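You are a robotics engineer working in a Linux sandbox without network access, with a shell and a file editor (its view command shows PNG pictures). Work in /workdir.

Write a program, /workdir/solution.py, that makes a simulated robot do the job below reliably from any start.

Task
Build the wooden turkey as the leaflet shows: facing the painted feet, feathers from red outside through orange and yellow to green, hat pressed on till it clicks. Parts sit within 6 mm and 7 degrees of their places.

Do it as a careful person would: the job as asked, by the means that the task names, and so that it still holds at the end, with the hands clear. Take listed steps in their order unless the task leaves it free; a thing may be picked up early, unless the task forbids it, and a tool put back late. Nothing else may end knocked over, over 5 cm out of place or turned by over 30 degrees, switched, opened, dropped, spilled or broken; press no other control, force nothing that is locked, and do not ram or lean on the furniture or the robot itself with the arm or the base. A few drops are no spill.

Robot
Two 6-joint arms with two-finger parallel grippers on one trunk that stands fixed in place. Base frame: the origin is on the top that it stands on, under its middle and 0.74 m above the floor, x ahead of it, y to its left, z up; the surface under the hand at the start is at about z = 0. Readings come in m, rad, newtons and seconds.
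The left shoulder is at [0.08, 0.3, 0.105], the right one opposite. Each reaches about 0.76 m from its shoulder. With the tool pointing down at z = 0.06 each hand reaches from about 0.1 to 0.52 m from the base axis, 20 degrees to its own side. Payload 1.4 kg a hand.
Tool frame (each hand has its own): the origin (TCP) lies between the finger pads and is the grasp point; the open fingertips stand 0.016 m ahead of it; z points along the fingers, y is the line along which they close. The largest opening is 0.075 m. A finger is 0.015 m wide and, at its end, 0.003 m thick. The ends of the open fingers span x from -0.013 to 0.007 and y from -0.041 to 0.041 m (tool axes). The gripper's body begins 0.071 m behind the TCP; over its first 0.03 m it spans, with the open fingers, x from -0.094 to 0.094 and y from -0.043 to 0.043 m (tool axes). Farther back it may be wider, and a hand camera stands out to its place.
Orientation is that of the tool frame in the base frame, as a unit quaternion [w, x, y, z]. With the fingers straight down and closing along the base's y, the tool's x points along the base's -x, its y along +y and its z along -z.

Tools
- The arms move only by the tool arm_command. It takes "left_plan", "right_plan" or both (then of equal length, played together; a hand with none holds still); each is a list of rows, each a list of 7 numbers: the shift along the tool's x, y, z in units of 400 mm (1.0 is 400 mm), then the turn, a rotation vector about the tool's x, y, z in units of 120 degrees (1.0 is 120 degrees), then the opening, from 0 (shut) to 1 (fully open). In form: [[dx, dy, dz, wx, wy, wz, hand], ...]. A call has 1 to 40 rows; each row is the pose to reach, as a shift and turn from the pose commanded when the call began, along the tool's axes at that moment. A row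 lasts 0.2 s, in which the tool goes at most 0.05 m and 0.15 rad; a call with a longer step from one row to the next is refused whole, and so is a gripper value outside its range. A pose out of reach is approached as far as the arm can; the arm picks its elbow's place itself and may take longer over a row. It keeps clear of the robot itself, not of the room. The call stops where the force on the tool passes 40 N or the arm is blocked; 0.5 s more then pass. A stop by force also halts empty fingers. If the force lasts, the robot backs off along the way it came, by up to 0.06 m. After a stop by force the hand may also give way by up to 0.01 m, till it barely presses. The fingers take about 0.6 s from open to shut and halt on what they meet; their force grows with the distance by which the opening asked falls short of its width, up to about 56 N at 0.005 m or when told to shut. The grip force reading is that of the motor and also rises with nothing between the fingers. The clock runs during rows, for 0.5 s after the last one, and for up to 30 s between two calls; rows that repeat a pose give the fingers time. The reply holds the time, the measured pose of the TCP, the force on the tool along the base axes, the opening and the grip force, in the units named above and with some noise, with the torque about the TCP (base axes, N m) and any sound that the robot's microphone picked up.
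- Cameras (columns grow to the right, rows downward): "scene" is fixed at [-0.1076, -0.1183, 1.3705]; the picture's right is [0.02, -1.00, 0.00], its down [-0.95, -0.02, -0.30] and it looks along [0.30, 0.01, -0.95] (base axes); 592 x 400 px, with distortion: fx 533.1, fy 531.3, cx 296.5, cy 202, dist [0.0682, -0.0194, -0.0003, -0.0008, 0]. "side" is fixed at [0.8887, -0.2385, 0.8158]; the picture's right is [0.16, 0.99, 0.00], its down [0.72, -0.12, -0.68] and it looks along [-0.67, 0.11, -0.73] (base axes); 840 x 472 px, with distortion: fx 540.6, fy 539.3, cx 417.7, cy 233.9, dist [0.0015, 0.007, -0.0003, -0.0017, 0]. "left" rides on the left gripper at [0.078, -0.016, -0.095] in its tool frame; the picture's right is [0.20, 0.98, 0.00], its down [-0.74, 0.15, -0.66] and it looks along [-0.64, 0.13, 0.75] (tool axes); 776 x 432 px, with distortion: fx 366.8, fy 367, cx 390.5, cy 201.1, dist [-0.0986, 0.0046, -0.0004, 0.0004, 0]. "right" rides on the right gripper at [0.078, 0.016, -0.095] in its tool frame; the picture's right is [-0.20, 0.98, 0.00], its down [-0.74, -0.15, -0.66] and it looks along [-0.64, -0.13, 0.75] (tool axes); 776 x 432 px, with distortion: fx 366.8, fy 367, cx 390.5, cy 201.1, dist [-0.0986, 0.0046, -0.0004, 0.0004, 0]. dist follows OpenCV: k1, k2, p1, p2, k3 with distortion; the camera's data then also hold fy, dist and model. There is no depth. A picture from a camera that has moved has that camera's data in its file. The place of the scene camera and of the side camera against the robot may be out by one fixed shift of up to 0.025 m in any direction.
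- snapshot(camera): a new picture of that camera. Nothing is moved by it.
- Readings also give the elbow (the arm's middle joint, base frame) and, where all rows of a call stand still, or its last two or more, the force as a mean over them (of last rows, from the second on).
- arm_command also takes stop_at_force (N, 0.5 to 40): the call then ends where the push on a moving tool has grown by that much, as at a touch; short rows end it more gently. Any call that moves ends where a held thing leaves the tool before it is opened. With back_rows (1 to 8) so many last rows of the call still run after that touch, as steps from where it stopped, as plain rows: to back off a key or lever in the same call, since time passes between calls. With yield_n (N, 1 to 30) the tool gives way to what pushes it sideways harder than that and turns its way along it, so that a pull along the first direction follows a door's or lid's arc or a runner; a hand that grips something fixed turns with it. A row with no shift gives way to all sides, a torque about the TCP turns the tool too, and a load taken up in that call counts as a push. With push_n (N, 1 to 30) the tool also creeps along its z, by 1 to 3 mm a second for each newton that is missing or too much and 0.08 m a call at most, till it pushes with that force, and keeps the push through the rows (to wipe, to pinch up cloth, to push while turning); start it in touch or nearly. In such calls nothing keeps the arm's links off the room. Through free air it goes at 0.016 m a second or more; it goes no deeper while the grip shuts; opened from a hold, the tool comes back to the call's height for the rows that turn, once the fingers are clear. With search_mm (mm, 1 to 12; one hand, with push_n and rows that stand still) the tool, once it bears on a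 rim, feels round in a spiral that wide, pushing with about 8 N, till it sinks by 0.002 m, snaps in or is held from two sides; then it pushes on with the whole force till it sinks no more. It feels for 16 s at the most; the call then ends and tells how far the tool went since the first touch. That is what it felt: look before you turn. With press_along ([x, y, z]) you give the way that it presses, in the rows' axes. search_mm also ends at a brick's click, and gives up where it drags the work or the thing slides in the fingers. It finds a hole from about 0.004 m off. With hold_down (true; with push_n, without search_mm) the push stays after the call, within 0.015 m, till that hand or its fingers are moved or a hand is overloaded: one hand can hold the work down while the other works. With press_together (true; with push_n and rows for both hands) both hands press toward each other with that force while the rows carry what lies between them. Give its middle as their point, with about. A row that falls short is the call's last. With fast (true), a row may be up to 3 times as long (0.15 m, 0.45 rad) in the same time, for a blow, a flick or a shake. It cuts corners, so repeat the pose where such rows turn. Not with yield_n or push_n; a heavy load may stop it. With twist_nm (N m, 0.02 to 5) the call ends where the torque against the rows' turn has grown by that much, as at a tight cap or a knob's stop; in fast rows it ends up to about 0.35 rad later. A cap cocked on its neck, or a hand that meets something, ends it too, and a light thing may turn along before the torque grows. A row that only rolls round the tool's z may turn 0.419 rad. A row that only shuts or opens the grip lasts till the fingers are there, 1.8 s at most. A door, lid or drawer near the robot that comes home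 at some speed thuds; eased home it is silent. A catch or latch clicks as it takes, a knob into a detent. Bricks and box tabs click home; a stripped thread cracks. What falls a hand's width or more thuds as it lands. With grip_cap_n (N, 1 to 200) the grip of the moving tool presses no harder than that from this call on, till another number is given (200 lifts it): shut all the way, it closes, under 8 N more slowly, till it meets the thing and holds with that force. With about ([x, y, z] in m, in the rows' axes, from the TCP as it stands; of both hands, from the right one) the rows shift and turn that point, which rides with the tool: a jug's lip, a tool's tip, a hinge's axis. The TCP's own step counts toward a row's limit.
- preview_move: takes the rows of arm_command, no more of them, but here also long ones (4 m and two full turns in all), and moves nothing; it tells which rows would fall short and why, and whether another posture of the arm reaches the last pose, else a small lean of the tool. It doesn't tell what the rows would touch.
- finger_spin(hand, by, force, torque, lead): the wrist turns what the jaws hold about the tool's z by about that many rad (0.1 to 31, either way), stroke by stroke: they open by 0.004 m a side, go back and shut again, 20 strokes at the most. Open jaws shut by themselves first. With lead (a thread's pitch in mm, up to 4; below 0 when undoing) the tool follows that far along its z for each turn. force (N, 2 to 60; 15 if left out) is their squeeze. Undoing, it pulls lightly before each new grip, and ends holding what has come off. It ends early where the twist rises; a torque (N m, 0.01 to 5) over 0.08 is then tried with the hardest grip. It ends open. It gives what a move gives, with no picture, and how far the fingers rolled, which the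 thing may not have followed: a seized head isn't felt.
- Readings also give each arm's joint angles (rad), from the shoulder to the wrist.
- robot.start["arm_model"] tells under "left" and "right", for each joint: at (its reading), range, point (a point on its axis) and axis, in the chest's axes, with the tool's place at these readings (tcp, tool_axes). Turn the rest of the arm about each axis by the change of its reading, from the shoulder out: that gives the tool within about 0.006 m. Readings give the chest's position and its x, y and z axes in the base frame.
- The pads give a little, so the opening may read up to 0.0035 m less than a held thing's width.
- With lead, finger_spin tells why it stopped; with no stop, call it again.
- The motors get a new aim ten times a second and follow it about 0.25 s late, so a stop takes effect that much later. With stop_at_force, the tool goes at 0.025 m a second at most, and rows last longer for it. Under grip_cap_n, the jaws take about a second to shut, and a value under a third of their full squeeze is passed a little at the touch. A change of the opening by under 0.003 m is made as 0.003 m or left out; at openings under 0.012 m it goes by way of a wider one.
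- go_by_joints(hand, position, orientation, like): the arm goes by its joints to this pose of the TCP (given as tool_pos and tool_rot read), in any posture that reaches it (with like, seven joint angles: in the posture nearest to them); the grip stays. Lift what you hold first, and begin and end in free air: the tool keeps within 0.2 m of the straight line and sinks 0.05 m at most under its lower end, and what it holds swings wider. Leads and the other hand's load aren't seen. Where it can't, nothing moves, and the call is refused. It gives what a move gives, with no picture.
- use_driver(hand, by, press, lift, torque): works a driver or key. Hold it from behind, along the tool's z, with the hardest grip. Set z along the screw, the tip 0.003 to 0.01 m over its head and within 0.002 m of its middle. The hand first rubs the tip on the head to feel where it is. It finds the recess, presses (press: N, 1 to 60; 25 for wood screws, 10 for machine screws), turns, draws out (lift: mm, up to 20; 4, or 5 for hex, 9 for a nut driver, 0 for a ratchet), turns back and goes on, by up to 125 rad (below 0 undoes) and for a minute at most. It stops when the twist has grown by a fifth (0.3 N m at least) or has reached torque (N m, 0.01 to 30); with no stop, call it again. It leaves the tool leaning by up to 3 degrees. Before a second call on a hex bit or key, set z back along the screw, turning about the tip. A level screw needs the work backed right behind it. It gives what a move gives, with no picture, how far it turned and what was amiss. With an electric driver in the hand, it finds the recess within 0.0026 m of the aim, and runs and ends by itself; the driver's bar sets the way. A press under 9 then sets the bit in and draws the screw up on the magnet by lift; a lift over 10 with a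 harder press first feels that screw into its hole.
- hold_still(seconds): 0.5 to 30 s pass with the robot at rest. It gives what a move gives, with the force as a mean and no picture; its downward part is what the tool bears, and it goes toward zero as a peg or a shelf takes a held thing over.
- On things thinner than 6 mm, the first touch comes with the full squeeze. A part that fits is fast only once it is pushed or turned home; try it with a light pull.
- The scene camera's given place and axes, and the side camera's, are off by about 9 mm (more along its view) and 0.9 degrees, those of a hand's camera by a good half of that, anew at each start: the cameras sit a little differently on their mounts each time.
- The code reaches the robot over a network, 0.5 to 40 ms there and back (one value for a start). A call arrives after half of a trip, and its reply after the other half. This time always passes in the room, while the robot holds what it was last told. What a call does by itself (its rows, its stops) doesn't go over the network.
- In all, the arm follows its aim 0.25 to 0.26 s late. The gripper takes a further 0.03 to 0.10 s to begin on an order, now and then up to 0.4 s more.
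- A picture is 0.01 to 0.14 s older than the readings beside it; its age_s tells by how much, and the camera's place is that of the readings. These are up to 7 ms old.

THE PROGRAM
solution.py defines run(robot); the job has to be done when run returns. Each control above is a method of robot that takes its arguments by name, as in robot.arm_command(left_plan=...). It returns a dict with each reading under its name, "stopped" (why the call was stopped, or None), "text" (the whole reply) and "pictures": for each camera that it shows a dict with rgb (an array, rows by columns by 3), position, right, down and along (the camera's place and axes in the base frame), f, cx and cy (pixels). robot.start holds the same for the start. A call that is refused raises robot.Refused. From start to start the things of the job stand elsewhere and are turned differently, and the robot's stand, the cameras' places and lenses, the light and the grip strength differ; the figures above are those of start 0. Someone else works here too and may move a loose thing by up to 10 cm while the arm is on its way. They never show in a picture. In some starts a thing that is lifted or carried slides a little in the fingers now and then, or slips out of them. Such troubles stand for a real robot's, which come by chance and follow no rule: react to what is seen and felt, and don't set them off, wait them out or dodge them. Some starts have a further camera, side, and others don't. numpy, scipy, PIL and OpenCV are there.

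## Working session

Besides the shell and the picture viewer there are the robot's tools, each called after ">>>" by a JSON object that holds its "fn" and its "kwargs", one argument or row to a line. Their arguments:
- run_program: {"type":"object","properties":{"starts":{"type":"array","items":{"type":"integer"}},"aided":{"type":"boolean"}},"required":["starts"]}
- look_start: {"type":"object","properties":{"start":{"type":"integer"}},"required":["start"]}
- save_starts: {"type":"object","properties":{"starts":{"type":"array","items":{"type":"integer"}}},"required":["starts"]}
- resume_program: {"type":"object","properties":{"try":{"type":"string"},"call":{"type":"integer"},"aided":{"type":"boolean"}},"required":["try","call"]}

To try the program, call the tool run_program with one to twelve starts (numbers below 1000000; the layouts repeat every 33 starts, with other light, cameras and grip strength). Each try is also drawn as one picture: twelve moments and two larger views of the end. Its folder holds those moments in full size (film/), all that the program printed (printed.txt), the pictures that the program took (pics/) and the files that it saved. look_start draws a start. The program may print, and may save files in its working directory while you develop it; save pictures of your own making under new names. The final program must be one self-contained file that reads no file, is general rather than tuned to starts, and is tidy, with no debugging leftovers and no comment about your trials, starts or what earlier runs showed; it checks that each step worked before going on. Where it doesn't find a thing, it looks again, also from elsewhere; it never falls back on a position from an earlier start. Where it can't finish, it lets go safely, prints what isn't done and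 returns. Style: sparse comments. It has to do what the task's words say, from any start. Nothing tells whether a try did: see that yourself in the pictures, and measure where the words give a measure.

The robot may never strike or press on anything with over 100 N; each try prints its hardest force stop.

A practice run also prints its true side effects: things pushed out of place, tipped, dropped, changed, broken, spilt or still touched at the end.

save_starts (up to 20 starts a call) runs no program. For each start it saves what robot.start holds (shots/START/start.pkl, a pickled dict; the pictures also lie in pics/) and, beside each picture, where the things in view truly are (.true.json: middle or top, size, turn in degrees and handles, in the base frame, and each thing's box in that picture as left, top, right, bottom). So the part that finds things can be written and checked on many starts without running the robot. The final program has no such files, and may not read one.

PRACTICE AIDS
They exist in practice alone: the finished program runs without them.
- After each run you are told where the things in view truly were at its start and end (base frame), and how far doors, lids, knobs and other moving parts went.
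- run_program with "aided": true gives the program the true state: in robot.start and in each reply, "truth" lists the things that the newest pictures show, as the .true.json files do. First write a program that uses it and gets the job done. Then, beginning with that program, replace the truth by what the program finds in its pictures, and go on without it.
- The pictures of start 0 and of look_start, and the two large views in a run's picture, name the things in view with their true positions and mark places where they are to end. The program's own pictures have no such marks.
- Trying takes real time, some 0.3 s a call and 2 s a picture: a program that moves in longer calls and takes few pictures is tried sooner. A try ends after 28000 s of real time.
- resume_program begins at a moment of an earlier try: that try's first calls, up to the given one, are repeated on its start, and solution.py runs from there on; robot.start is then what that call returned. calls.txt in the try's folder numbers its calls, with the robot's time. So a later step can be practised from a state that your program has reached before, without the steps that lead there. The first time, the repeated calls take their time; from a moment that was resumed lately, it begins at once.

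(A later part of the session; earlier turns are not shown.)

```bash
cd /workdir; W=260 dev/L 044_start86 | grep -v "^    tip" | head -75
```

```text
044_start86
    fingers right in right (77/76,219,s11,x5) moved [ 2.9  3.8 -7.2 -6.6 -2.4  3.3]
    fingers left in left (79/79,195,s11,x5) moved [-0.3 -3.4  2.2 -8.6 -3.8  2. ]
 > overview call 6 
  look 7 scene  [0 seen]
  look 8 side red?(100/60,10,s0,x0)(100/60,10,s0,x0)(100/60,10,s1,x0) orange?(56/26,50,s0,x1)(56/24,50,s0,x1)(68/66,50,s2,x4) [12 seen]
  look 11 left quiver?(51/50,123,s1,x1)(51/50,123,s1,x1)(52/50,122,s7,x0) hat?(0/0,10,s3,x0)(0/0,10,s3,x0)(30/19,90,s8,x20) red?(94/11,85,s2,x0)(94/11,85,s2,x0)(44/27,52,s12,x13) yellow?(74/11,90,s2,x2)(75/11,90,s2,x2)(56/50,103,s14,x14) red-(5/3,95,s4,x0)(3/3
  FOUND quiver in left at [209.2 171.8  11. ] z [-0. -0.  1.] in None was [203.5 119.   11. ]
  look 14 left stand-(97/97,328,s14,x60)(8/8,327,s5,x3)(39/39,328,s10,x14) [1 seen]
  FOUND stand in left at [ 297.2 -118.4   13.1] z [ 0. -0.  1.] in None was [ 284.1 -168.3   13. ]
  look 21 right  [1 seen]
  look 24 right tail+(8/8,133,s16,x9)(95/95,112,s1,x2)(93/93,112,s3,x1) body+(12/11,160,s12,x4)(12/12,161,s7,x4)(83/83,139,s15,x11) head+(40/39,140,s9,x21)(17/17,180,s5,x4)(98/98,154,s9,x14) [6 seen]
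survey done; missing []
=== step 0 tail call 24 t=37.2 real 37
  RENAMED [('green', 'red', True, array([119.4,   0.1,   0. ,   0. ])), ('red', 'green', True, array([0., 0., 0., 0.]))]
 > confirm call 24 []
 > confirm call 24 []
 > confirm call 24 []
 > confirm call 24 []
 > pick call 24 tail [ 423.5 -501.7   68.9] right at [-6.   0.  57.2] z[  3.   0. -10.] w24 open54 cost0.1 
  SHIFT 29 rack on table [-3.4 12.3  0. ] 1deg
  SHIFT 29 body on table [-6.5  9.7 -0.3] 1deg
  SHIFT 29 head on table [-4.3  8.1  0.4] 1deg
  look 29 right rack+(32/32,158,s3,x4)(95/87,164,s4,x32)(94/87,163,s11,x26) tail+(39/39,154,s5,x13)(92/91,158,s2,x6)(90/89,124,s6,x4) wing-(36/36,188,s5,x20)(34/34,189,s6,x15)(38/36,196,s14,x1) wing+(17/17,100,s3,x1)(60/58,100,s0,x2)(59/57,99,s2,x0) [5 seen]
  look 32 right  [5 seen]
!!! MISHAP call 32 the tail is not as it was thought to be
 > recover call 32 [('green', 1, True)]
  look 35 left  [0 seen]
  look 36 right  [6 seen]
 > overview call 36 
  SHIFT 39 rack on table [  2.7 -31.4   0. ] 0deg
  SHIFT 39 quiver on table [ 5.8 12.9 -0. ] 2deg
  SHIFT 39 body on table [  2.7 -32.2  -0. ] 1deg
  SHIFT 39 head on table [  4.7 -32.1   0.1] 2deg
  look 39 scene stand-(2/2,132,s1,x1)(2/2,133,s1,x1)(42/41,130,s2,x4) rack+(43/36,139,s1,x0)(43/36,139,s1,x0)(98/98,133,s2,x16) quiver-(43/38,79,s0,x1)(43/38,79,s0,x1)(46/39,79,s2,x0) tail+(50/47,66,s1,x1)(98/97,65,s0,x2)(98/98,65,s1,x0) wing+(58/54,24,s1,x0)(
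  FOUND stand in scene at [ 280.2 -175.    13. ] z [0. 0. 1.] in None was [ 289.1 -131.7   13.3]
  FOUND quiver in scene at [195.9 109.4  11. ] z [0. 0. 1.] in None was [206.2 172.3  10.8]
  look 40 side red?(75/4,28,s0,x0)(75/4,28,s0,x0) green?(55/38,42,s1,x12)(50/38,42,s1,x13)(46/39,41,s2,x5) [13 seen]
 > confirm call 40 ['green']
  SHIFT 43 stand on table [ 3.3 31.2 -0.2] 2deg
  SHIFT 43 quiver on table [  0.5 -14.5   0.4] 1deg
  look 43 left quiver?(51/46,149,s3,x6)(49/46,151,s1,x3)(34/33,148,s10,x3) body?(62/62,39,s4,x3)(55/55,34,s3,x8)(60/60,33,s6,x3) yellow+(12/5,128,s5,x1)(96/49,89,s2,x2)(32/31,170,s16,x30) green-(88/46,84,s10,x25)(16/7,129,s8,x7)(4/0,89,s20,x7) orange+(23/18,14
  SHIFT 48 stand on table [ 5.1 11.1 -0.2] 1deg
  SHIFT 48 quiver on table [-3.8 47.4  0. ] 2deg
  look 48 right stand+(28/28,251,s4,x12)(30/30,247,s2,x9)(91/91,251,s10,x4) quiver-(28/23,141,s4,x3)(39/36,132,s1,x7)(23/22,126,s10,x1) red?(94/24,138,s5,x19)(95/24,138,s2,x8)(32/32,101,s14,x23) yellow?(30/16,56,s2,x0) green-(45/14,123,s5,x5)(34/12,126,s4,x3)(
  FOUND quiver in right at [206.6 155.6  10.9] z [0. 0. 1.] in None was [193.6 142.8  11.4]
=== step 0 tail call 48 t=75.3 real 79
  RENAMED [('red', 'orange', True, array([0., 0., 0., 0.])), ('yellow', 'red', True, array([40.6,  0. ,  0. ,  0. ])), ('orange', 'yellow', True, array([ 0. ,  0. , 95.6,  0. ]))]
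 > confirm call 48 []
 > confirm call 48 []
 > confirm call 48 []
 > confirm call 48 []
 > pick call 48 tail [ 423.3 -518.2   68.7] right at [-16.3   0.   51.3] z[ 7.  0. -7.] w24 open54 cost0.3 
  SHIFT 51 rack on table [-0.1 31.8  0.1] 1deg
  look 51 right rack+(31/30,148,s4,x4)(35/34,146,s4,x3)(86/73,163,s9,x18) tail+(32/30,148,s7,x2)(86/70,160,s2,x5)(87/68,162,s7,x3) wing-(19/16,198,s4,x0)(19/16,198,s5,x0)(45/38,199,s11,x10) wing-(21/18,160,s3,x4)(28/27,156,s3,x12)(43/41,169,s9,x9) head-(21/13,
!!! MISHAP call 51 the tail is not as it was thought to be
 > recover call 51 [('wing', 1, True), ('wing', 1, True), ('head', 1, True), ('green', 2, False)]
  look 54 left  [0 seen]
  FOUND green in left at [687.8 206.4  41.3] z [ 0.9 -0.  -0.4] in None was None
  look 55 right head-(20/20,42,s1,x6)(19/19,43,s1,x5)(24/24,38,s4,x1) [4 seen]
 > overview call 55 
  SHIFT 60 stand on table [ -6.8 -42.7  -0. ] 1deg
  SHIFT 60 rack on table [  1.7 -30.5  -0. ] 1deg
  look 60 scene stand+(7/7,134,s1,x13)(17/17,133,s1,x19)(98/98,127,s2,x27) rack+(43/36,139,s1,x1)(43/36,139,s1,x1)(99/99,134,s2,x14) quiver-(42/35,77,s0,x3)(42/32,78,s0,x4)(49/41,76,s2,x1) tail+(43/40,66,s1,x0)(99/98,65,s0,x1)(98/98,65,s1,x0) wing+(58/54,24,s1
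  FOUND head in scene at [ 124.4 -545.1    9.2] z [-0.3  0.9  0.2] in None was None
  FOUND quiver in scene at [198.1 108.6  11. ] z [0. 0. 1.] in None was [207.7 152.9  10.9]
  look 61 side red?(68/4,28,s0,x0)(49/3,39,s0,x0)(54/43,28,s2,x4) orange?(58/32,19,s0,x0)(58/32,19,s0,x0)(100/77,13,s1,x3) orange+(53/23,47,s0,x1)(45/15,47,s0,x1)(75/65,48,s2,x4) green?(0/0,21,s2,x0)(0/0,21,s2,x0)(0/0,21,s2,x0) yellow?(95/0,20,s0,x0)(95/0,20,s
 > confirm call 61 []
=== step 0 tail call 61 t=112.3 real 122
 > confirm call 61 []
 > confirm call 61 []
 > confirm call 61 []
 > confirm call 61 []
 > pick call 61 tail [ 424.6 -517.3   68.9] right at [-6.   0.  57.2] z[  3.   0. -10.] w24 open54 cost1.0 
  SHIFT 64 rack on table [-1.4 22.2 -0. ] 5deg
```

```bash
cd /workdir; cat src/e_world.py
```

```text
from d_vision import *

# ---------------------------------------------------------------- what is believed of the world

STATES = 220
FLEX = np.array([0, 2, 2, 8, 8, 8]) / 1000
DRIFT = np.array([2, 1.5, 1.5, 3, 3, 4]) / 1000
BACKLASH = 0.003


class Belief:
    """A Kalman filter over the errors of the arms, the cameras and the things."""

    def __init__(self):
        self.P, self.parts, self.used = np.zeros((STATES, STATES)), [], 0

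    def allot(self, owner, cov):
        slot = slice(self.used, self.used + len(cov))
        self.used, self.P[slot, slot] = slot.stop, cov
        self.parts.append(owner)
        return slot

    def relative(self, base, node):
        """The pose of node in base, and the step in its own axes per change of the state."""
        T = node.pose()
        return inv(base.pose()) @ T, adjoint(inv(T)) @ (node.slope() - base.slope())

    def doubt(self, base, node):
        J = self.relative(base, node)[1]
        return J @ self.P @ J.T

    def update(self, base, node, measured, H, pull=0):
        """Take in that node stands at the measured pose in base, with information H."""
        total = np.zeros(STATES)
        for _ in range(3):
            T, J = self.relative(base, node)
            PJ = self.P @ J.T
            gain = PJ @ np.linalg.inv(np.eye(6) + H @ J @ PJ)
            change = gain @ (H @ (unstep(inv(T) @ measured) + J @ total) + pull) - total
            for part in self.parts:
                part.correct(change[part.slot])
            total += change
            if np.abs(change).max() < 0.004:
                break
        self.P -= gain @ H @ PJ.T
        self.P = (self.P + self.P.T) / 2


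class Node:
    """A pose that is known up to a small step, relative to a parent."""

    def __init__(self, belief, parent, local, cov):
        self.belief, self.parent, self.local = belief, parent, local
        self.slot = belief.allot(self, cov)

    def pose(self):
        return self.local if self.parent is None else self.parent.pose() @ self.local

    def slope(self):
        J = np.zeros((6, STATES)) if self.parent is None else self.parent.slope()
        J[:, self.slot] = adjoint(self.pose())
        return J

    def correct(self, change):
        self.local = self.local @ step(change)

    def loosen(self, cov):
        self.belief.P[self.slot, self.slot] += cov

    def reset(self, parent, local, cov):
        self.parent, self.local = parent, local
        self.belief.P[self.slot] = self.belief.P[:, self.slot] = 0
        self.loosen(cov)

    def rebase(self, parent, relabel=np.eye(4)):
        """Hang the node on another parent where it is, perhaps with its axes turned by a symmetry."""
        T, J = self.belief.relative(parent, self)
        F = np.eye(STATES)
        F[self.slot] = adjoint(inv(relabel)) @ J
        self.belief.P = F @ self.belief.P @ F.T
        self.parent, self.local = parent, T @ relabel
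        for part in self.belief.parts:
            if isinstance(part, Thing) and part.parent is self:
                part.local, part.socket = inv(relabel) @ part.local, inv(relabel) @ part.socket


class Arm:
    """An arm's tool frame, from its readings and what is learnt of their errors."""

    def __init__(self, belief, hand):
        self.hand, self.belief = hand, belief
        self.foot = Node(belief, None, pose(FOOT[hand]), spread(12, 0.9))
        self.errors = np.concatenate([np.zeros(6), FLEX, np.zeros(6)])
        self.slot = belief.allot(self, np.diag(np.concatenate([[0.025] * 3, [0.045] * 3, 0.5 * FLEX, DRIFT]) ** 2))
        self.q, self.slack, self.torques = None, np.zeros(6), np.zeros(6)
        self.width, self.held, self.grasp, self.cached = OPENING, None, None, None

    def base(self):
        return self.foot.local @ pose(-FOOT[self.hand])

    def emptied(self):
        return self.held is not None and self.width < 0.002

    def read(self, tool, q):
        """Take in the readings of the tool's pose and of the joints, which are both rounded."""
        frames = link_frames(self.hand, q)
        weights = 0.0004 / np.array([0.0001] * 3 + [0.001] * 3)
        J = weights[:, None] * adjoint(inv(frames[6])) @ joint_twists(frames)
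        q = q + np.linalg.solve(np.eye(6) + J.T @ J, J.T @ (weights * unstep(inv(frames[6]) @ tool)))
        moved = q - (q if self.q is None else self.q)
        self.q, self.cached = q, None
        self.torques = gravity_torques(link_frames(self.hand, q), self.held.kind.mass if self.held else 0)
        self.slack = self.slack_after(moved, self.torques)
        keep = np.exp(-np.abs(moved) / 0.15 - np.abs(moved).max() / 0.5)
        drift, P = np.arange(self.slot.stop - 6, self.slot.stop), self.belief.P
        self.errors[12:] *= keep
        P[drift] *= keep[:, None]
        P[:, drift] *= keep
        P[drift, drift] += (1 - keep ** 2) * DRIFT ** 2

    def slack_after(self, moved, torques):
        return np.where(np.abs(torques) > 0.05, np.sign(torques) * BACKLASH, np.clip(self.slack - moved, -BACKLASH, BACKLASH))

    def bend(self, torques):
        return self.errors[:6] + self.errors[6:12] * torques + self.errors[12:]

    def angles(self):
        """The joints' true angles."""
        return self.q + self.bend(self.torques) + self.slack

    def frames(self, angles=None):
        if angles is not None:
            return self.base() @ link_frames(self.hand, angles)
        if self.cached is None:
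            self.cached = self.frames(self.angles())
        return self.cached

    def pose(self):
        return self.frames()[6]

    def slope(self):
        J, twists = self.foot.slope(), joint_twists(self.frames())
        J[:, self.slot] = np.hstack([twists, twists * self.torques, twists])
        return J

    def correct(self, change):
        self.errors += change
        self.cached = None

    def loosen(self):
        drift = np.arange(self.slot.stop - 6, self.slot.stop)
        self.belief.P[drift, drift] += (1.5 * DRIFT) ** 2

    def solve(self, T):
        """True joint angles for tool poses, and their room to the ends of both the joints and their readings."""
        q, room = inverse(self.hand, inv(self.base()) @ T)
        reading = q - self.errors[:6]
        return q, np.minimum(room, np.minimum(reading - Q_LOW, Q_HIGH - reading).min(-1))

    def shapes(self, angles=None):
        return arm_shapes(self.hand, self.frames(angles), self.width)


class Thing(Node):
    def __init__(self, belief, name):
        super().__init__(belief, None, np.eye(4), spread(0, 0))
        self.call(name)
        self.found, self.misses, self.socket = False, 0, None
        self.forget_looks()

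    def call(self, name):
        self.name, self.kind, self.shape = name, KINDS[name], KINDS[name].shape

    def stand_in(self, holder, socket):
        self.socket = socket
        self.reset(holder, socket, self.play())

    def standout(self):
        """How far the part stands above its socket's floor."""
        return (inv(self.socket) @ self.local)[2, 3]

    def mislay(self, T):
        """The thing has to be found anew; it may be near T."""
        self.reset(None, T, spread(0, 0))
        self.found = False

    def forget_looks(self):
        self.looks, self.face_votes, self.tints, self.ill_fitting = 0, 0, np.zeros(len(FEATHERS)), False

    def chain(self):
        """The thing and those that it stands in."""
        return [self] + (self.parent.chain() if isinstance(self.parent, Thing) else [])

    def known(self):
        return all(t.found for t in self.chain())

    def middle(self):
        return apply(self.pose(), self.shape.middle)

    def level_spread(self, T, mm, degrees, tilt=None):
        """Covariance of a slide and a turn on a level top, for the thing at T."""
        tilt = tilt or (self.kind.wobble if self.kind.grasps else 0.1)
        A = adjoint(inv(T) @ pose(apply(T, self.shape.middle)))
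        return A @ spread(np.array([mm, mm, max(0.3, 0.2 * tilt)]), np.array([tilt, tilt, degrees])) @ A.T

    def play(self):
        """Covariance of the part's pose in a socket."""
        lean = np.array([1.0, 0.5, 0.4] if self.kind.mass > 0.1 else [2.0, 2.5, 2.5])
        A = adjoint(pose(-Z * self.kind.tenon / 2))
        return A @ spread(0.3, lean) @ A.T

    def leeway(self):
        """How far the thing may have been nudged or have slid unnoticed."""
        if self.parent is None:
            return self.level_spread(self.pose(), 8, 6)
        if isinstance(self.parent, Arm):
            A = adjoint(inv(self.local))
            return A @ spread(np.array([4, 0.3, 4]), np.array([0.7, 8, 0.7])) @ A.T
        return 2 * self.play() + spread(np.array([0, 0, 1.5]), np.array([0, 4 * (self.name == "body"), 0]))


class World:
    def __init__(self, start):
        self.rng = np.random.default_rng(0)
        self.belief = belief = Belief()
        self.ground = Node(belief, None, np.eye(4), spread(0, 0))
        self.arms = {hand: Arm(belief, hand) for hand in HANDS}
        self.things = [Thing(belief, name) for name in
                       ("stand", "rack", "quiver", "leaflet", "tail", "body", "wing", "wing", "head", "hat", "green") + FEATHERS[:3] * 2]
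        self.cameras, self.balance, self.failed_poses = {}, {}, []
        self.take_readings(start)
        for name, picture in start["pictures"].items():
            self.balance[name] = np.array([0.05, 0.05, 4.8, 1]) * 0.1
            view = View(name, picture, self.balance[name])
            if name not in HANDS:
                self.cameras[name] = Node(belief, None, view.given, spread(np.array([12, 12, 16]), 0.9))
                continue
            mount = inv(forward(name, self.arms[name].q)) @ view.given
            self.cameras[name] = Node(belief, self.arms[name], mount, spread(np.array([3.5, 3.5, 5]), 0.4))
            self.see_fingers(view, self.arms[name])

    def named(self, name):
        return [t for t in self.things if t.name == name]

    def ill_fame(self, hand, T):
        """A cost for a pose of the tool like those at which something went wrong."""
        gaps = [gap(T, U) for h, U in self.failed_poses if h == hand]
        return sum(0.8 * math.exp(-(distance / 0.04) ** 2 - (angle / 0.5) ** 2) for distance, angle in gaps)

    def take_readings(self, reply):
        for hand, arm in self.arms.items():
            R = Rotation.from_quat(np.roll(reply[hand + "_tool_rot"], -1)).as_matrix()
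            arm.read(pose(reply[hand + "_tool_pos"], R), joints_of(hand, reply[hand + "_joint angles"]))
            arm.width = reply[hand + "_gripper_width"]

    def view_of(self, name, picture):
        return View(name, picture, self.balance[name])

    def known(self):
        return [t for t in self.things if t.known()]

    def scene(self, name, without=None, C=None):
        """All that is known to be there, as shapes with poses in a camera; without a thing, or an arm's fingers."""
        C = inv(self.cameras[name].pose() if C is None else C)
        shapes = [(t.shape, t.pose()) for t in self.known() if t is not without] + [(POLE, np.eye(4))]
        for hand, arm in self.arms.items():
            shapes += [(s, T) for s, T in arm.shapes()[6 * (arm is without):] if hand != name or s is not CAMERA[hand]]
            shapes.append((FOOT_SHAPE, arm.foot.local))
        return [(s, C @ T) for s, T in shapes]

    def see_fingers(self, view, arm):
        """A hand's own fingers tell how its camera sits, the other hand's how the two arms stand to each other."""
        camera = self.cameras[view.name]
        T, J = self.belief.relative(camera, arm)
        fit = Fit(view, both_fingers(round(arm.width, 3)), T, J @ self.belief.P @ J.T, self.scene(view.name, arm), self.rng)
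        if fit.good(0.5) and fit.surprise < 30:
            self.take_in(camera, arm, fit, spread(0.5, 0.2))
        return fit

    def take_in(self, camera, node, fit, floor):
        soften = np.linalg.inv(np.eye(6) + fit.information @ floor)
        self.belief.update(camera, node, fit.pose, soften @ fit.information, soften @ fit.pull)

    def fit(self, view, thing):
        T, J = self.belief.relative(self.cameras[view.name], thing)
        return Fit(view, thing.shape, T, J @ self.belief.P @ J.T + spread(0.15, 0.1), self.scene(view.name, thing), self.rng)

    def accept(self, view, thing, fit):
        self.take_in(self.cameras[view.name], thing, fit, spread(0.12, 0.12))
        if isinstance(thing.parent, Thing) and thing.standout() < -0.002:
            thing.stand_in(thing.parent, thing.socket)
        thing.misses, thing.ill_fitting = 0, False
        thing.looks += view.name in HANDS and fit.size > 60
        if thing.name == "head":
            self.check_face(view, thing)
        if thing.name in FEATHERS and view.name in HANDS:
            outline = fit.outline
            inner = (outline.pixels(fit.pose) - 2.5 * outline.normal)[outline.hits & ~outline.marks]
            thing.tints += [view.read(view.layer(PAINTS.index(paint)), inner).sum() if len(inner) else 0 for paint in FEATHERS]
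        return True

    def check_face(self, view, head):
        """The head's outline is the same from both sides; its pale eyes tell which is the face."""
        T, scene = inv(self.cameras[view.name].pose()) @ head.pose(), self.scene(view.name)
        for side in SIDES:
            P = apply(T @ face(7.9 * side), np.column_stack([np.vstack([EYE_WHITES, CHEEKS]), np.zeros(len(EYE_WHITES) + len(CHEEKS))]) / 1000)
            facing, px = -side * T[:3, 1] @ unit(P[0]), view.pixel(P)
            shown = view.inside(px) & (cast(P / P[:, 2:], scene)[0] > P[:, 2] - 0.002)
            eyes, cheeks = (w[s] for w, s in zip(*(np.split(a, [len(EYE_WHITES)]) for a in (view.read(view.warmth, px), shown))))
            if facing < 0.35 or P[0, 2] < 0.03 or facing * view.f[0] / P[0, 2] < 600 or len(eyes) < 8 or len(cheeks) < 3:
                continue
            share = eyes.mean() / max(np.median(cheeks), 0.01)
            if np.median(cheeks) > 0.3 and not 0.62 < share < 0.85:
                head.face_votes = min(head.face_votes + (1 if (share < 0.7) == (side < 0) else -1), 4)
        if head.face_votes < 0:
            parent, head.face_votes = head.parent, 1
            head.rebase(parent or self.ground, HALF_TURN)
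            head.parent = parent

    def sort_feathers(self):
        """Name the feathers by the colours that they have shown from close by."""
        feathers = [t for t in self.things if t.name in FEATHERS]
        names = [t.name for t in feathers]
        merit = [[t.tints[FEATHERS.index(n)] / (t.tints.sum() + 20) + 0.1 * (n == t.name) if t.found else 0 for n in names] for t in feathers]
        for i, j in zip(*linear_sum_assignment(merit, maximize=True)):
            feathers[i].call(names[j])

    def track_closely(self, view, thing):
        fit = self.fit(view, thing)
        return fit.good(0.78) and fit.surprise < 16 and self.accept(view, thing, fit)

    def track_widely(self, view, thing, seen):
        """Look for a thing where it should be and around there. True: seen, False: missed, None: cannot tell."""
        fit, saved = self.fit(view, thing), self.belief.P.copy()
        for loose in thing.chain():
            if seen.get(loose):
                break
            loose.loosen(loose.leeway())
        second = self.fit(view, thing)
        better = second.support > fit.support + 0.1 and second.support * second.size > 1.08 * fit.support * fit.size + 4
        if second.good(0.65) and (better or fit.good() and fit.surprise > 25):
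            return self.accept(view, thing, second)
        self.belief.P = saved
        if fit.good():
            return self.accept(view, thing, fit)
        thing.ill_fitting = fit.size > 80
        if fit.absent() and second.support < 0.6:
            thing.misses += 1
            return False
        return None

    def observe(self, view, only=None):
        """Track the things in view, those first that show most."""
        if view.name in HANDS and gap(*(arm.pose() for arm in self.arms.values()))[0] < 0.25:
            self.see_fingers(view, self.arms[other_hand(view.name)])
        C = inv(self.cameras[view.name].pose())
        sizes = {t: Outline(view, t.shape, C @ t.pose(), self.scene(view.name, t)).weight.sum()
                 for t in self.known() if (t.name != "leaflet" if only is None else t in only)}
        things = sorted((t for t in sizes if sizes[t] >= 10), key=lambda t: -sizes[t])
        seen = {t: self.track_closely(view, t) for t in things}
        standing = [t for t in things if not isinstance(t.parent, Arm)]
        if view.name in HANDS and standing and not any(seen[t] for t in standing):
            self.arms[view.name].loosen()
        for thing in things:
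            seen[thing] = seen[thing] or self.track_widely(view, thing, seen)
        return {t: seen.get(t) for t in self.things}
```

```bash
cd /workdir; grep -E "look (11|14|21|24) " runs/044_start86/log.txt | cut -c1-900; cat src/f_find.py; sed -n '/^class Fit/,$p' src/d_vision.py
```

```text
  look 11 left quiver?(51/50,123,s1,x1)(51/50,123,s1,x1)(52/50,122,s7,x0) hat?(0/0,10,s3,x0)(0/0,10,s3,x0)(30/19,90,s8,x20) red?(94/11,85,s2,x0)(94/11,85,s2,x0)(44/27,52,s12,x13) yellow?(74/11,90,s2,x2)(75/11,90,s2,x2)(56/50,103,s14,x14) red-(5/3,95,s4,x0)(3/3,95,s4,x0)(12/12,103,s14,x4) orange?(99/10,63,s2,x1)(99/10,63,s2,x1)(34/28,50,s17,x24) yellow?(0/0,10,s1,x0) [2 seen]
  look 14 left stand-(97/97,328,s14,x60)(8/8,327,s5,x3)(39/39,328,s10,x14) [1 seen]
  look 21 right  [1 seen]
  look 24 right tail+(8/8,133,s16,x9)(95/95,112,s1,x2)(93/93,112,s3,x1) body+(12/11,160,s12,x4)(12/12,161,s7,x4)(83/83,139,s15,x11) head+(40/39,140,s9,x21)(17/17,180,s5,x4)(98/98,154,s9,x14) [6 seen]
from e_world import *

# ---------------------------------------------------------------- finding things anywhere

AREA = ((-0.1, 0.85), (-0.9, 0.9))
BOARD = 0.025
COMES_IN = {"tail": "rack", "wing": "rack", **dict.fromkeys(FEATHERS, "quiver")}
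WITH_SHEEN = {"body": ("stand",), "head": ("body", "stand")}


class Finder:
    """Looks in one view for things whose place is not known; if thorough, also for parts that have fallen on others."""

    def __init__(self, world, view, thorough=True):
        self.world, self.view, self.thorough = world, view, thorough
        self.camera = world.cameras[view.name]

    def hidden(self, paints):
        """Mask of the pixels that show the robot, or known things of these paints."""
        view = self.view
        grid = np.stack(np.meshgrid(np.arange(1, view.width, 4), np.arange(1, view.height, 4)), -1)
        seen = cast(view.ray(grid.reshape(-1, 2)), self.world.scene(view.name))[1].reshape(grid.shape[:2])
        robot = np.isin(seen, [PAINTS.index("grey"), PAINTS.index("black")]).astype(np.uint8)
        mask = np.isin(seen, paints) | (cv2.dilate(robot, np.ones((3, 3), np.uint8)) > 0)
        return np.kron(mask, np.ones((4, 4), bool))[:view.height, :view.width]

    def on_tops(self, kind, rests):
        """Poses in these rests, on the table or on a board, where the picture has a patch of the kind's colour and shape."""
        view, C = self.view, self.camera.pose()
        cell = max(0.002, kind.shape.radius / 28)
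        paints = [kind.paint] + [PAINTS.index(p) for p in WITH_SHEEN.get(PAINTS[kind.paint], ()) if self.thorough]
        evidence = np.where(self.hidden(paints), 0, np.max([view.layer(p) for p in paints], 0) - 0.3).astype(np.float32)
        origin, size = np.array([AREA[0][0], AREA[1][0]]), int(kind.shape.radius / cell)
        xy = np.stack(np.meshgrid(np.arange(*AREA[0], cell), np.arange(*AREA[1], cell)), -1).astype(np.float32)
        out, pad = [], 3 * size
        for rest, raised in itertools.product(rests, (False, True) if kind.grasps and self.thorough else (False,)):
            level = apply(rest, kind.shape.middle)[2] + raised * BOARD
            P = apply(inv(C), np.dstack([xy, np.full(xy.shape[:2], level)]))
            px = view.pixel(P).astype(np.float32)
            top = cv2.remap(evidence, px, None, cv2.INTER_LINEAR) * (P[..., 2] > 0.05) * (np.abs(P[..., :2]).max(-1) < 1.3 * P[..., 2])
            soft = cv2.GaussianBlur(np.maximum(top, 0), (0, 0), 0.3 * kind.shape.radius / cell)
            peaks = np.argwhere((soft == cv2.dilate(soft, np.ones((size, size), np.uint8))) & (soft > 0.03))
            top = np.pad(top.astype(np.float32), pad)
            for row, col in peaks[np.argsort(-soft[tuple(peaks.T)])[:5]]:
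                spot = origin + np.array([col, row]) * cell
                boards = [t for t in self.world.things[:3] if t.found and t.shape.distance(apply(inv(t.pose()), [[*spot, 0.01]])) < 0.02]
                if raised and not boards:
                    continue
                for yaw in np.arange(0, 2 * math.pi / self.symmetry(kind, rest), rad(12)):
                    T = pose([*spot, boards[0].shape.corners[:, 2].max() if raised else 0], rot(Z * yaw)) @ rest
                    stamp = self.stamp(kind.shape, T, level, spot, cell, 2 * size)
                    scores = cv2.matchTemplate(top[row:row + 2 * pad + 1, col:col + 2 * pad + 1], stamp, cv2.TM_CCORR)
                    _, score, _, where = cv2.minMaxLoc(scores)
                    out.append((score * (1.4 if rest[2, 2] > 0.99 else 1), shifted(T, [*((np.array(where) - size) * cell), 0]), None))
        return out

    def printed_faces(self):
        """Poses of the leaflet, facing the robot, where the picture shows its grid of drawings with bare paper between."""
        view, C, out = self.view, inv(self.camera.pose()), []
        light = np.where(self.hidden([]), np.nan, view.layer(LIGHT, 1.5))
        spots = np.stack(np.meshgrid(np.arange(0.3, 0.9, 0.012), np.arange(*AREA[1], 0.012), [0]), -1).reshape(-1, 3)
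        for yaw in np.radians(np.arange(-130, -49, 5)):
            P = apply(C, spots[:, None, None] + LEAFLET_GRID @ rot(Z * yaw).T)
            px = view.pixel(P)
            shade = np.where(view.inside(px) & (np.abs(P[..., :2]).max(-1) < 1.3 * P[..., 2]), view.read(light, px), np.nan)
            darker = np.minimum(shade[..., :-1:2], shade[..., 2::2]) - shade[..., 1::2]
            scores = np.nansum(np.clip(2 * darker, -1, 1), (1, 2)) / 12
            out.append((scores.max(), pose(spots[scores.argmax()], rot(Z * yaw)), None))
        return out

    @staticmethod
    def symmetry(kind, rest):
        return len(kind.turns) if rest[2, 2] > 0.99 else 1

    def stamp(self, shape, T, level, spot, cell, half):
        """The shape's shadow from the camera on a level plane: weights that reward it filled and its surround empty."""
        eye, mask = self.camera.pose()[:3, 3], np.zeros((2 * half + 1,) * 2, np.uint8)
        for solid in shape.solids:
            if solid.paint == shape.solids[0].paint:
                P = apply(T, solid.corners) - eye
                flat = (eye + P * ((level - eye[2]) / np.minimum(P[:, 2:], -0.01)))[:, :2]
                cv2.fillConvexPoly(mask, cv2.convexHull(np.rint(((flat - spot) / cell + half) * 8).astype(np.int32)), 1, shift=3)
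        ring = cv2.dilate(mask, np.ones((7, 7), np.uint8)) - mask
        return (mask / max(mask.sum(), 1) - 0.7 * ring / max(ring.sum(), 1)).astype(np.float32)

    def in_holders(self, thing):
        """Poses in the holders' free sockets, by how well the picture's colour fits there."""
        out, C = [], inv(self.camera.pose())
        scene = self.world.scene(self.view.name)
        for holder in self.world.known():
            for name, socket in SOCKETS.get(holder.name, ()):
                for T in (holder.pose() @ t @ socket for t in holder.kind.turns):
                    if name != ("feather" if thing.name in FEATHERS else thing.name) or self.taken(thing, T, holder):
                        continue
                    P = apply(C @ T, (thing.shape.probes[thing.shape.probes[:, 2] > 0.005] - thing.shape.middle) * 0.8 + thing.shape.middle)
                    px = self.view.pixel(P)
                    shown = (P[:, 2] > 0.03) & self.view.inside(px)
                    shown[shown] = cast(P[shown] / P[shown, 2:], scene)[0] > P[shown, 2]
                    if shown.mean() > 0.4:
                        out.append((self.view.read(self.view.layer(thing.kind.paint), px[shown]).mean() - 0.1, T, holder))
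        return out

    def taken(self, thing, T, holder=None):
        """Would the thing at T cut into another one?"""
        points = apply(T, np.vstack([thing.shape.middle, 0.65 * thing.shape.corners + 0.35 * thing.shape.middle]))
        return any(t.shape.distance(apply(inv(t.pose()), points)).min() < -0.001
                   for t in self.world.known() if t is not holder and thing not in t.chain())

    def candidates(self, thing, leaning):
        """Parts that come in a holder are first sought there; from afar, a standing one would pass for a lying one."""
        if thing.name == "leaflet":
            return self.printed_faces()
        out, holder = self.in_holders(thing), COMES_IN.get(thing.name)
        if not holder or self.thorough and (self.view.name in HANDS or self.world.named(holder)[0].found):
            out += self.on_tops(thing.kind, self.leanings(thing.kind) if leaning else thing.kind.rests)
        if thing.name == "quiver" and not self.thorough:
            out = [g for g in out if self.plumage(g[1]) > 0.15]
        return [g for g in out if min(np.linalg.norm(g[1][:3, 3] - foot) for foot in FOOT.values()) < 0.68]

    def plumage(self, T):
        """How much of the feathers' colours shows over a quiver at T."""
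        points = np.array(list(itertools.product(np.linspace(-0.08, 0.08, 17), (-0.045, 0.045), (0.08, 0.1, 0.12))))
        px = self.view.pixel(apply(inv(self.camera.pose()) @ T, points))
        return np.max([self.view.read(self.view.layer(PAINTS.index(p)), px) for p in FEATHERS], 0).mean()

    def guesses(self, thing, leaning):
        """The likeliest poses, each with a score and the holder that it stands in. Leaning ones are lifted onto what they meet."""
        out = []
        for score, T, holder in sorted(self.candidates(thing, leaning), key=lambda g: -g[0]):
            if score < 0.15 or len(out) == (10 if self.thorough else 5):
                break
            nearer = unit((self.camera.pose() - T)[:3, 3])
            lifted = (shifted(T, nearer * d) for d in np.arange(4 if leaning and not holder else 1) * 0.01)
            T = next((U for U in lifted if not self.taken(thing, U, holder)), None)
            if T is not None and not any(d < 0.015 and a < 0.4 for d, a in (gap(T, g[1]) for g in out)):
                out.append((score, T, holder))
        return out

    def leanings(self, kind):
        """Some poses in which a fallen part might lean on something."""
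        rng, rests = self.world.rng, [rest[:3, :3] for rest in kind.rests if rest[2, 2] < 0.99]
        return [lying(kind.shape, rot(X * a) @ rot(Z * rng.uniform(0, 7)) @ rests[k % len(rests)])
                for k, a in enumerate(np.linspace(0, 1, 14) ** 1.3)]

    def suppose(self, thing, T, holder, leaning, mm, degrees):
        """Believe that the thing is about at T."""
        if holder:
            return thing.stand_in(holder, inv(holder.pose()) @ T)
        cov = thing.level_spread(T, mm, degrees, 15 * leaning)
        cov[:3, :3] += leaning * np.outer(*[0.015 * unit((inv(T) @ self.camera.pose())[:3, 3] - thing.shape.middle)] * 2)
        thing.reset(None, T, cov)

    def shaken(self, thing, tries):
        """The best try so far, turned this way and that, if it is anywhere near fitting."""
        merit, _, fit, *_ = max(tries, key=lambda t: t[0], default=(0, False, None))
        about = pose(thing.shape.middle)
        return [(0.6, self.camera.pose() @ fit.pose @ about @ pose(R=rot(0.5 * unit(w))) @ inv(about), None)
                for w in self.world.rng.normal(size=(12, 3)) if merit > 0.7]

    def find(self, thing, least=0.65):
        """Search the view for a thing. Where it is not found, what was believed of it stays."""
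        world, kind, tries = self.world, thing.kind, []
        least = 0.85 if thing.name == "leaflet" else least
        before, saved = thing.pose(), (thing.found, thing.parent, thing.local, thing.socket, world.belief.P.copy())
        for stage in range(4 if self.thorough and kind.grasps and self.view.name in HANDS else 1):
            if any(valid and fit.support > (0.85 if stage == 1 else 0.95) for _, valid, fit, *_ in tries):
                break
            thing.found, leaning = False, stage > 0
            guesses = self.guesses(thing, leaning) if stage < 2 else self.shaken(thing, tries)
            thing.found = True
            for score, T, holder in guesses:
                T = T if holder else min((T @ t for t in kind.turns), key=lambda U: gap(U, before)[1])
                self.suppose(thing, T, holder, leaning, 4 + 40 * thing.shape.radius, 7)
                fit = world.fit(self.view, thing)
                if fit.size:
                    valid = (fit.good(0.8 if leaning else least) and fit.painted > least - 0.15
                             and not self.taken(thing, self.camera.pose() @ fit.pose, holder))
                    tries.append(((fit.support + fit.painted + score) / 2 + 0.1 * bool(holder) - 0.05 * leaning, valid, fit, T, holder, leaning))
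        _, valid, fit, *place = max(tries, key=lambda t: (t[1], t[0]), default=(0, False, None))
        if not valid:
            thing.found, thing.parent, thing.local, thing.socket, world.belief.P = saved
            return False
        self.suppose(thing, *place, 60, 20)
        world.take_in(self.camera, thing, fit, spread(0.3, 0.3))
        thing.misses = 0
        thing.forget_looks()
        return True

    def find_missing(self):
        absent = set()
        for thing in self.world.things:
            if not thing.found and thing.name not in absent and not self.find(thing):
                absent.add(thing.name)
class Fit:
    """Where a shape shows in a view, near the pose T (in the camera) with covariance S."""

    def __init__(self, view, shape, T, S, others, rng):
        self.support = self.painted = self.size = self.stray = 0.0
        modes, guess = root(S), T
        outline = Outline(view, shape, T, others)
        if outline.weight.sum() < 10:
            return
        z, self.stray = search(outline, T, modes, rng)
        for blur in (2.0, 1.3, 1.0):
            T = guess @ step(modes @ z)
            if np.abs(outline.pixels(T) - outline.pixels(outline.made)).max() > 2.5:
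                outline = Outline(view, shape, T, others)
                if outline.weight.sum() < 10:
                    return
            outline.measure(T, blur)
            for _ in range(3):
                self.information, pull = outline.normal_equations(guess @ step(modes @ z), blur)
                z = z + np.linalg.solve(np.eye(6) + modes.T @ self.information @ modes, modes.T @ pull - z)
        self.pose = guess @ step(modes @ z)
        self.pull = outline.normal_equations(self.pose, 1.0)[1]
        self.outline, self.surprise = outline, float(z @ z)
        self.size, (self.support, self.painted) = outline.weight.sum(), outline.support(self.pose)

    def absent(self):
        """Are the edges missing, and not just faint against a like colour?"""
        if self.size <= 35 or self.support > 0.45:
            return False
        outline = self.outline
        inner = outline.view.read(outline.view.layer(outline.paint), outline.pixels(self.pose) - 2.5 * outline.normal)
        return self.support < 0.15 or outline.weight @ ((inner < 0.15) & ~(outline.hits | outline.vague | outline.marks)) > 0.1 * self.size

    def good(self, least=0.58):
        stray = min(self.stray, 20)
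        return (self.support > max(least, 0.55 + 0.01 * stray) and self.painted > 0.25 + 0.015 * stray
                and self.support * self.size > 10 + 2.5 * stray)
```

```bash
cd /workdir; dev/M 044_start86 2 0.6 11 14 21 24; cat dev/M
```

```text
#!/usr/bin/env python3
"""M run cols scale call call ... -> /tmp/m.jpg (overlays; suffix r = raw picture)"""
import sys,glob; sys.path.insert(0,'/workdir/dev')
from mont import *
run,cols,scale,*calls=sys.argv[1:]
d=glob.glob(f'/workdir/runs/{run}*')[0]
fs=[glob.glob(f'{d}/v{int(c):04d}_*.jpg')[0] for c in calls]
cv2.imwrite('/tmp/m.jpg',mont(fs,int(cols),float(scale),calls),[1,88])
```

View /tmp/m.jpg

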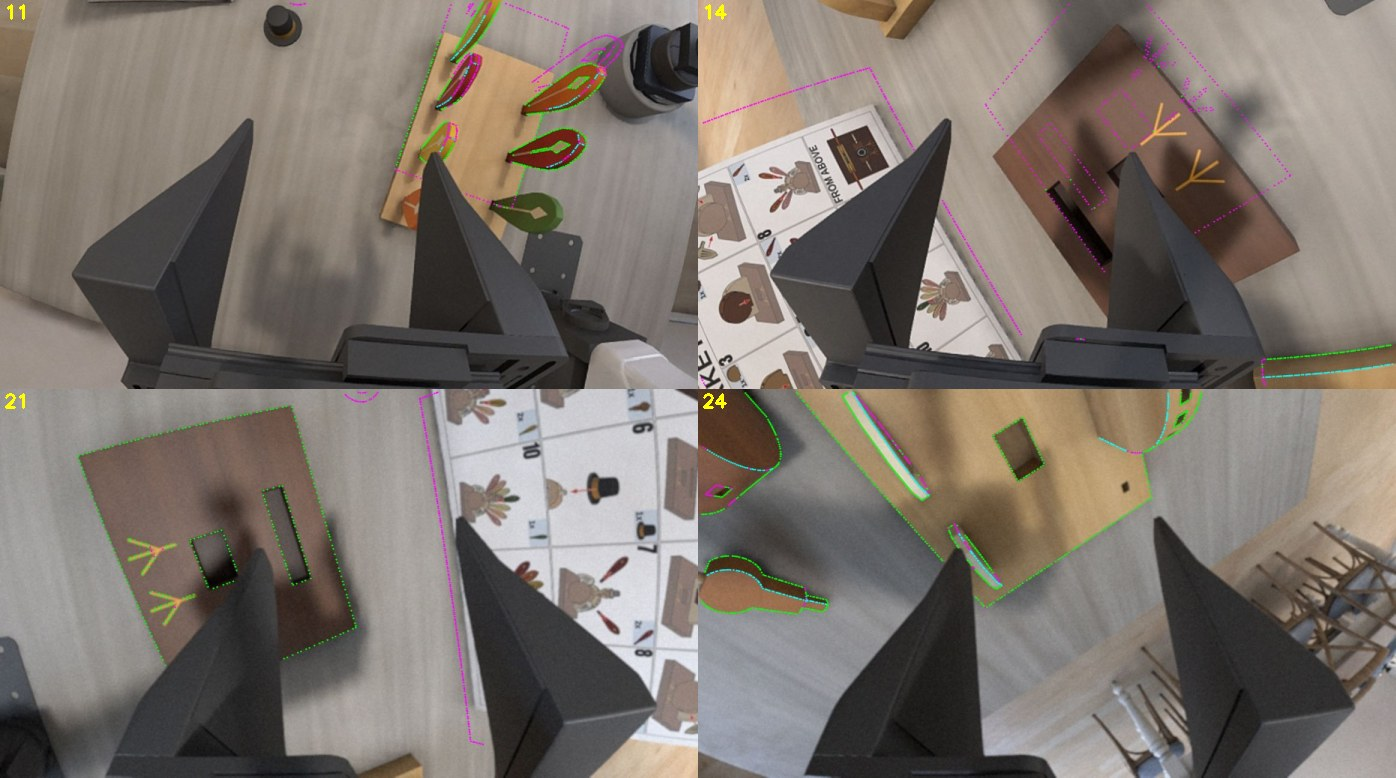

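```bash
cd /workdir; grep -v "fingers [lr]" runs/044_start119/log.txt | head -14 | cut -c1-500; grep -v "fingers [lr]" runs/044_start119/log.txt | awk '/=== step 6/{f=1} f' | grep -v "^    tip" | head -60 | cut -c1-330; grep -n "quiver\|rack" src/c_kit.py; grep -c "missing \[\]" runs/0{39,40,41,42,44}_*/log.txt | grep ":0"
```

```text
 > overview call 6 
  look 7 scene  [0 seen]
  look 8 side orange?(79/0,24,s0,x0)(79/0,24,s0,x0) [9 seen]
  look 11 left orange?(91/17,126,s2,x1)(90/11,116,s2,x1)(19/10,176,s12,x2) [7 seen]
  look 14 left orange?(93/24,107,s2,x0)(93/24,108,s1,x1)(93/24,107,s7,x0) [4 seen]
  look 19 right  [1 seen]
  look 22 right wing?(55/55,46,s1,x0)(55/55,46,s1,x0)(64/58,84,s4,x2) [3 seen]
survey done; missing ['red']
=== step 0 tail call 22 t=28.4 real 31
 > confirm call 22 []
 > confirm call 22 []
 > confirm call 22 []
 > confirm call 22 []
 > pick call 22 tail [ 412.5 -501.5   68.9] right at [-6.   0.  57.2] z[  3.   0. -10.] w24 open54 cost0.0 
=== step 6 red call 427 t=521.7 real 562
 > confirm call 427 []
 > confirm call 427 []
 > confirm call 427 []
 > confirm call 427 []
 > pick call 427 red [233.9  93.6  76.5] left at [ 0.  0. 82.] z[  3.   0. -10.] w6 open36 cost0.3 [1296.2    5.9    0.5    0.9]
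  look 434 left red-(10/7,45,s12,x7)(27/27,83,s11,x8)(16/16,67,s17,x3) [10 seen]
  look 437 left head?(53/45,47,s0,x1)(53/47,47,s0,x1)(57/49,47,s1,x0) red-(21/21,53,s15,x23)(23/23,87,s15,x8)(23/23,76,s23,x6) [9 seen]
  look 440 left head?(37/7,30,s0,x0)(45/7,29,s0,x0)(41/7,29,s1,x1) red-(10/10,60,s17,x9)(7/7,68,s17,x9)(2/2,60,s26,x4) [8 seen]
    shortfall call 444 0.1 F [-0.6, -0.5, -1.9]
    shortfall call 444 0.1 F [-0.6, -0.5, -1.9]
  look 445 left red+(97/96,119,s1,x1) red-(15/11,71,s15,x14)(28/28,75,s15,x8)(20/20,180,s23,x5) [7 seen]
 > seat call 445 red left at [ 0.6 -0.  81.8] z[  3.   0. -10.] w6 open36 cost0.4
  look 448 left red+(98/98,119,s1,x0) [8 seen]
  SHIFT 455 rack on table [-2.4 19.9 -0.2] 2deg
  look 455 left body+(45/37,67,s0,x1)(56/48,66,s1,x2)(98/95,68,s12,x3) wing+(17/14,40,s1,x0)(100/100,35,s4,x3)(100/100,35,s5,x1) hat+(42/35,135,s0,x2)(42/36,135,s0,x2)(98/89,138,s2,x4) red+(100/100,118,s1,x0) yellow?(98/98,16,s4,x41)(98/98,16,s4,x28)(100/100,16,s109,x1) [7 seen]
  look 458 left red+(97/97,115,s1,x0) yellow?(98/98,18,s4,x22)(98/98,18,s4,x22)(98/98,19,s111,x1) [7 seen]
  look 461 left red+(99/98,115,s1,x0) [8 seen]
  look 464 left red+(97/97,114,s1,x0) [8 seen]
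  look 467 left red+(99/98,114,s1,x0) [8 seen]
  look 472 left red+(97/97,113,s1,x0) [8 seen]
  look 480 left red+(100/100,94,s1,x0) [7 seen]
 > let_go call 480 
  look 485 left  [7 seen]
=== step 7 red call 485 t=614.5 real 658
 > confirm call 485 []
 > confirm call 485 []
 > confirm call 485 []
 > confirm call 485 []
 > pick call 485 red [150.8 111.2  74.8] left at [ 0.  0. 42.] z[-5.  0. -9.] w6 open36 cost3.7 [291.1   4.4   3.6  10. ]
!!! MISHAP call 485 a pose is out of the left arm's reach
 > recover call 485 [('red', 8, True)]
  look 486 left  [7 seen]
  SHIFT 487 rack on table [ 0.4 -9.4 -0.3] 2deg
  look 487 right  [2 seen]
 > overview call 487 
  look 490 scene  [15 seen]
  look 491 side orange?(94/0,18,s0,x0)(100/0,15,s0,x0)(29/21,14,s2,x5) [10 seen]
 > confirm call 491 ['red']
  look 494 left red-(22/21,101,s1,x3)(22/21,101,s1,x3)(9/7,54,s7,x5) [10 seen]
  look 499 right red-(24/24,88,s1,x3)(24/24,88,s1,x3)(24/12,47,s7,x2) [7 seen]
=== step 7 red call 499 t=637.7 real 683
  RENAMED [('orange', 'red', True, array([671.2,   1.9,   0.1,   0.1])), ('red', 'orange', False, array([291.1,   4.4,   3.6,  10. ]))]
 > confirm call 499 []
 > confirm call 499 []
 > confirm call 499 []
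 > confirm call 499 []
 > pick call 499 red [150.7 134.   76.1] right at [ 0.  0. 42.] z[ 9.  0. -5.] w6 open36 cost0.3 [671.2   1.9   0.1   0.1]
  look 506 right  [6 seen]
  look 509 right  [6 seen]
  SHIFT 512 quiver on table [ 5.2 19.   0. ] 2deg
  look 512 right green?(21/21,80,s1,x4)(38/38,26,s1,x1)(100/100,17,s7,x2) red?(34/33,188,s2,x10)(47/47,190,s5,x15)(15/2,219,s29,x5) yellow+(15/13,186,s2,x6)(80/80,165,s5,x29)(99/99,170,s25,x6) orange+(34/20,86,s1,x1)(90/90,91,s1,x15)(97/97,93,s6,x1) yellow+(38/38,13,s2,x1)(100/100,86,s3,x12)(100/100,86,s22,x2) [4 seen]
!!! MISHAP call 512 the red is not as it was thought to be
 > recover call 512 [('orange', 2, False)]
 > overview call 514 
  look 517 scene wing?(83/83,12,s0,x0)(83/83,12,s0,x0)(100/100,12,s0,x0) [13 seen]
  FOUND orange in scene at [152.2 127.8  76.1] z [ 0.1 -0.   1. ] in quiver was None
  look 518 side head?(90/88,10,s0,x0)(90/88,10,s0,x0)(90/88,10,s1,x0) [11 seen]
 > confirm call 518 []
=== step 7 red call 518 t=664.7 real 705
70:def rack_shape():
212:    "rack": Kind(rack_shape(), turns=2),
213:    "quiver": Kind(Shape().add(box((-105, 105), (-65, 65), (0, 22)), "pine").done(), turns=2),
224:    "rack": [("tail", at(-40, 75, 26)), ("wing", at(30, -75, 26)), ("wing", at(-30, -75, 26) @ HALF_TURN),
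226:    "quiver": [("feather", at(x, y, 21)) for y, xs in ((-45, (-54, 0, 54)), (45, (-81, -27, 27, 81))) for x in xs],
runs/042_start75/log.txt:0
runs/044_start119/log.txt:0
```

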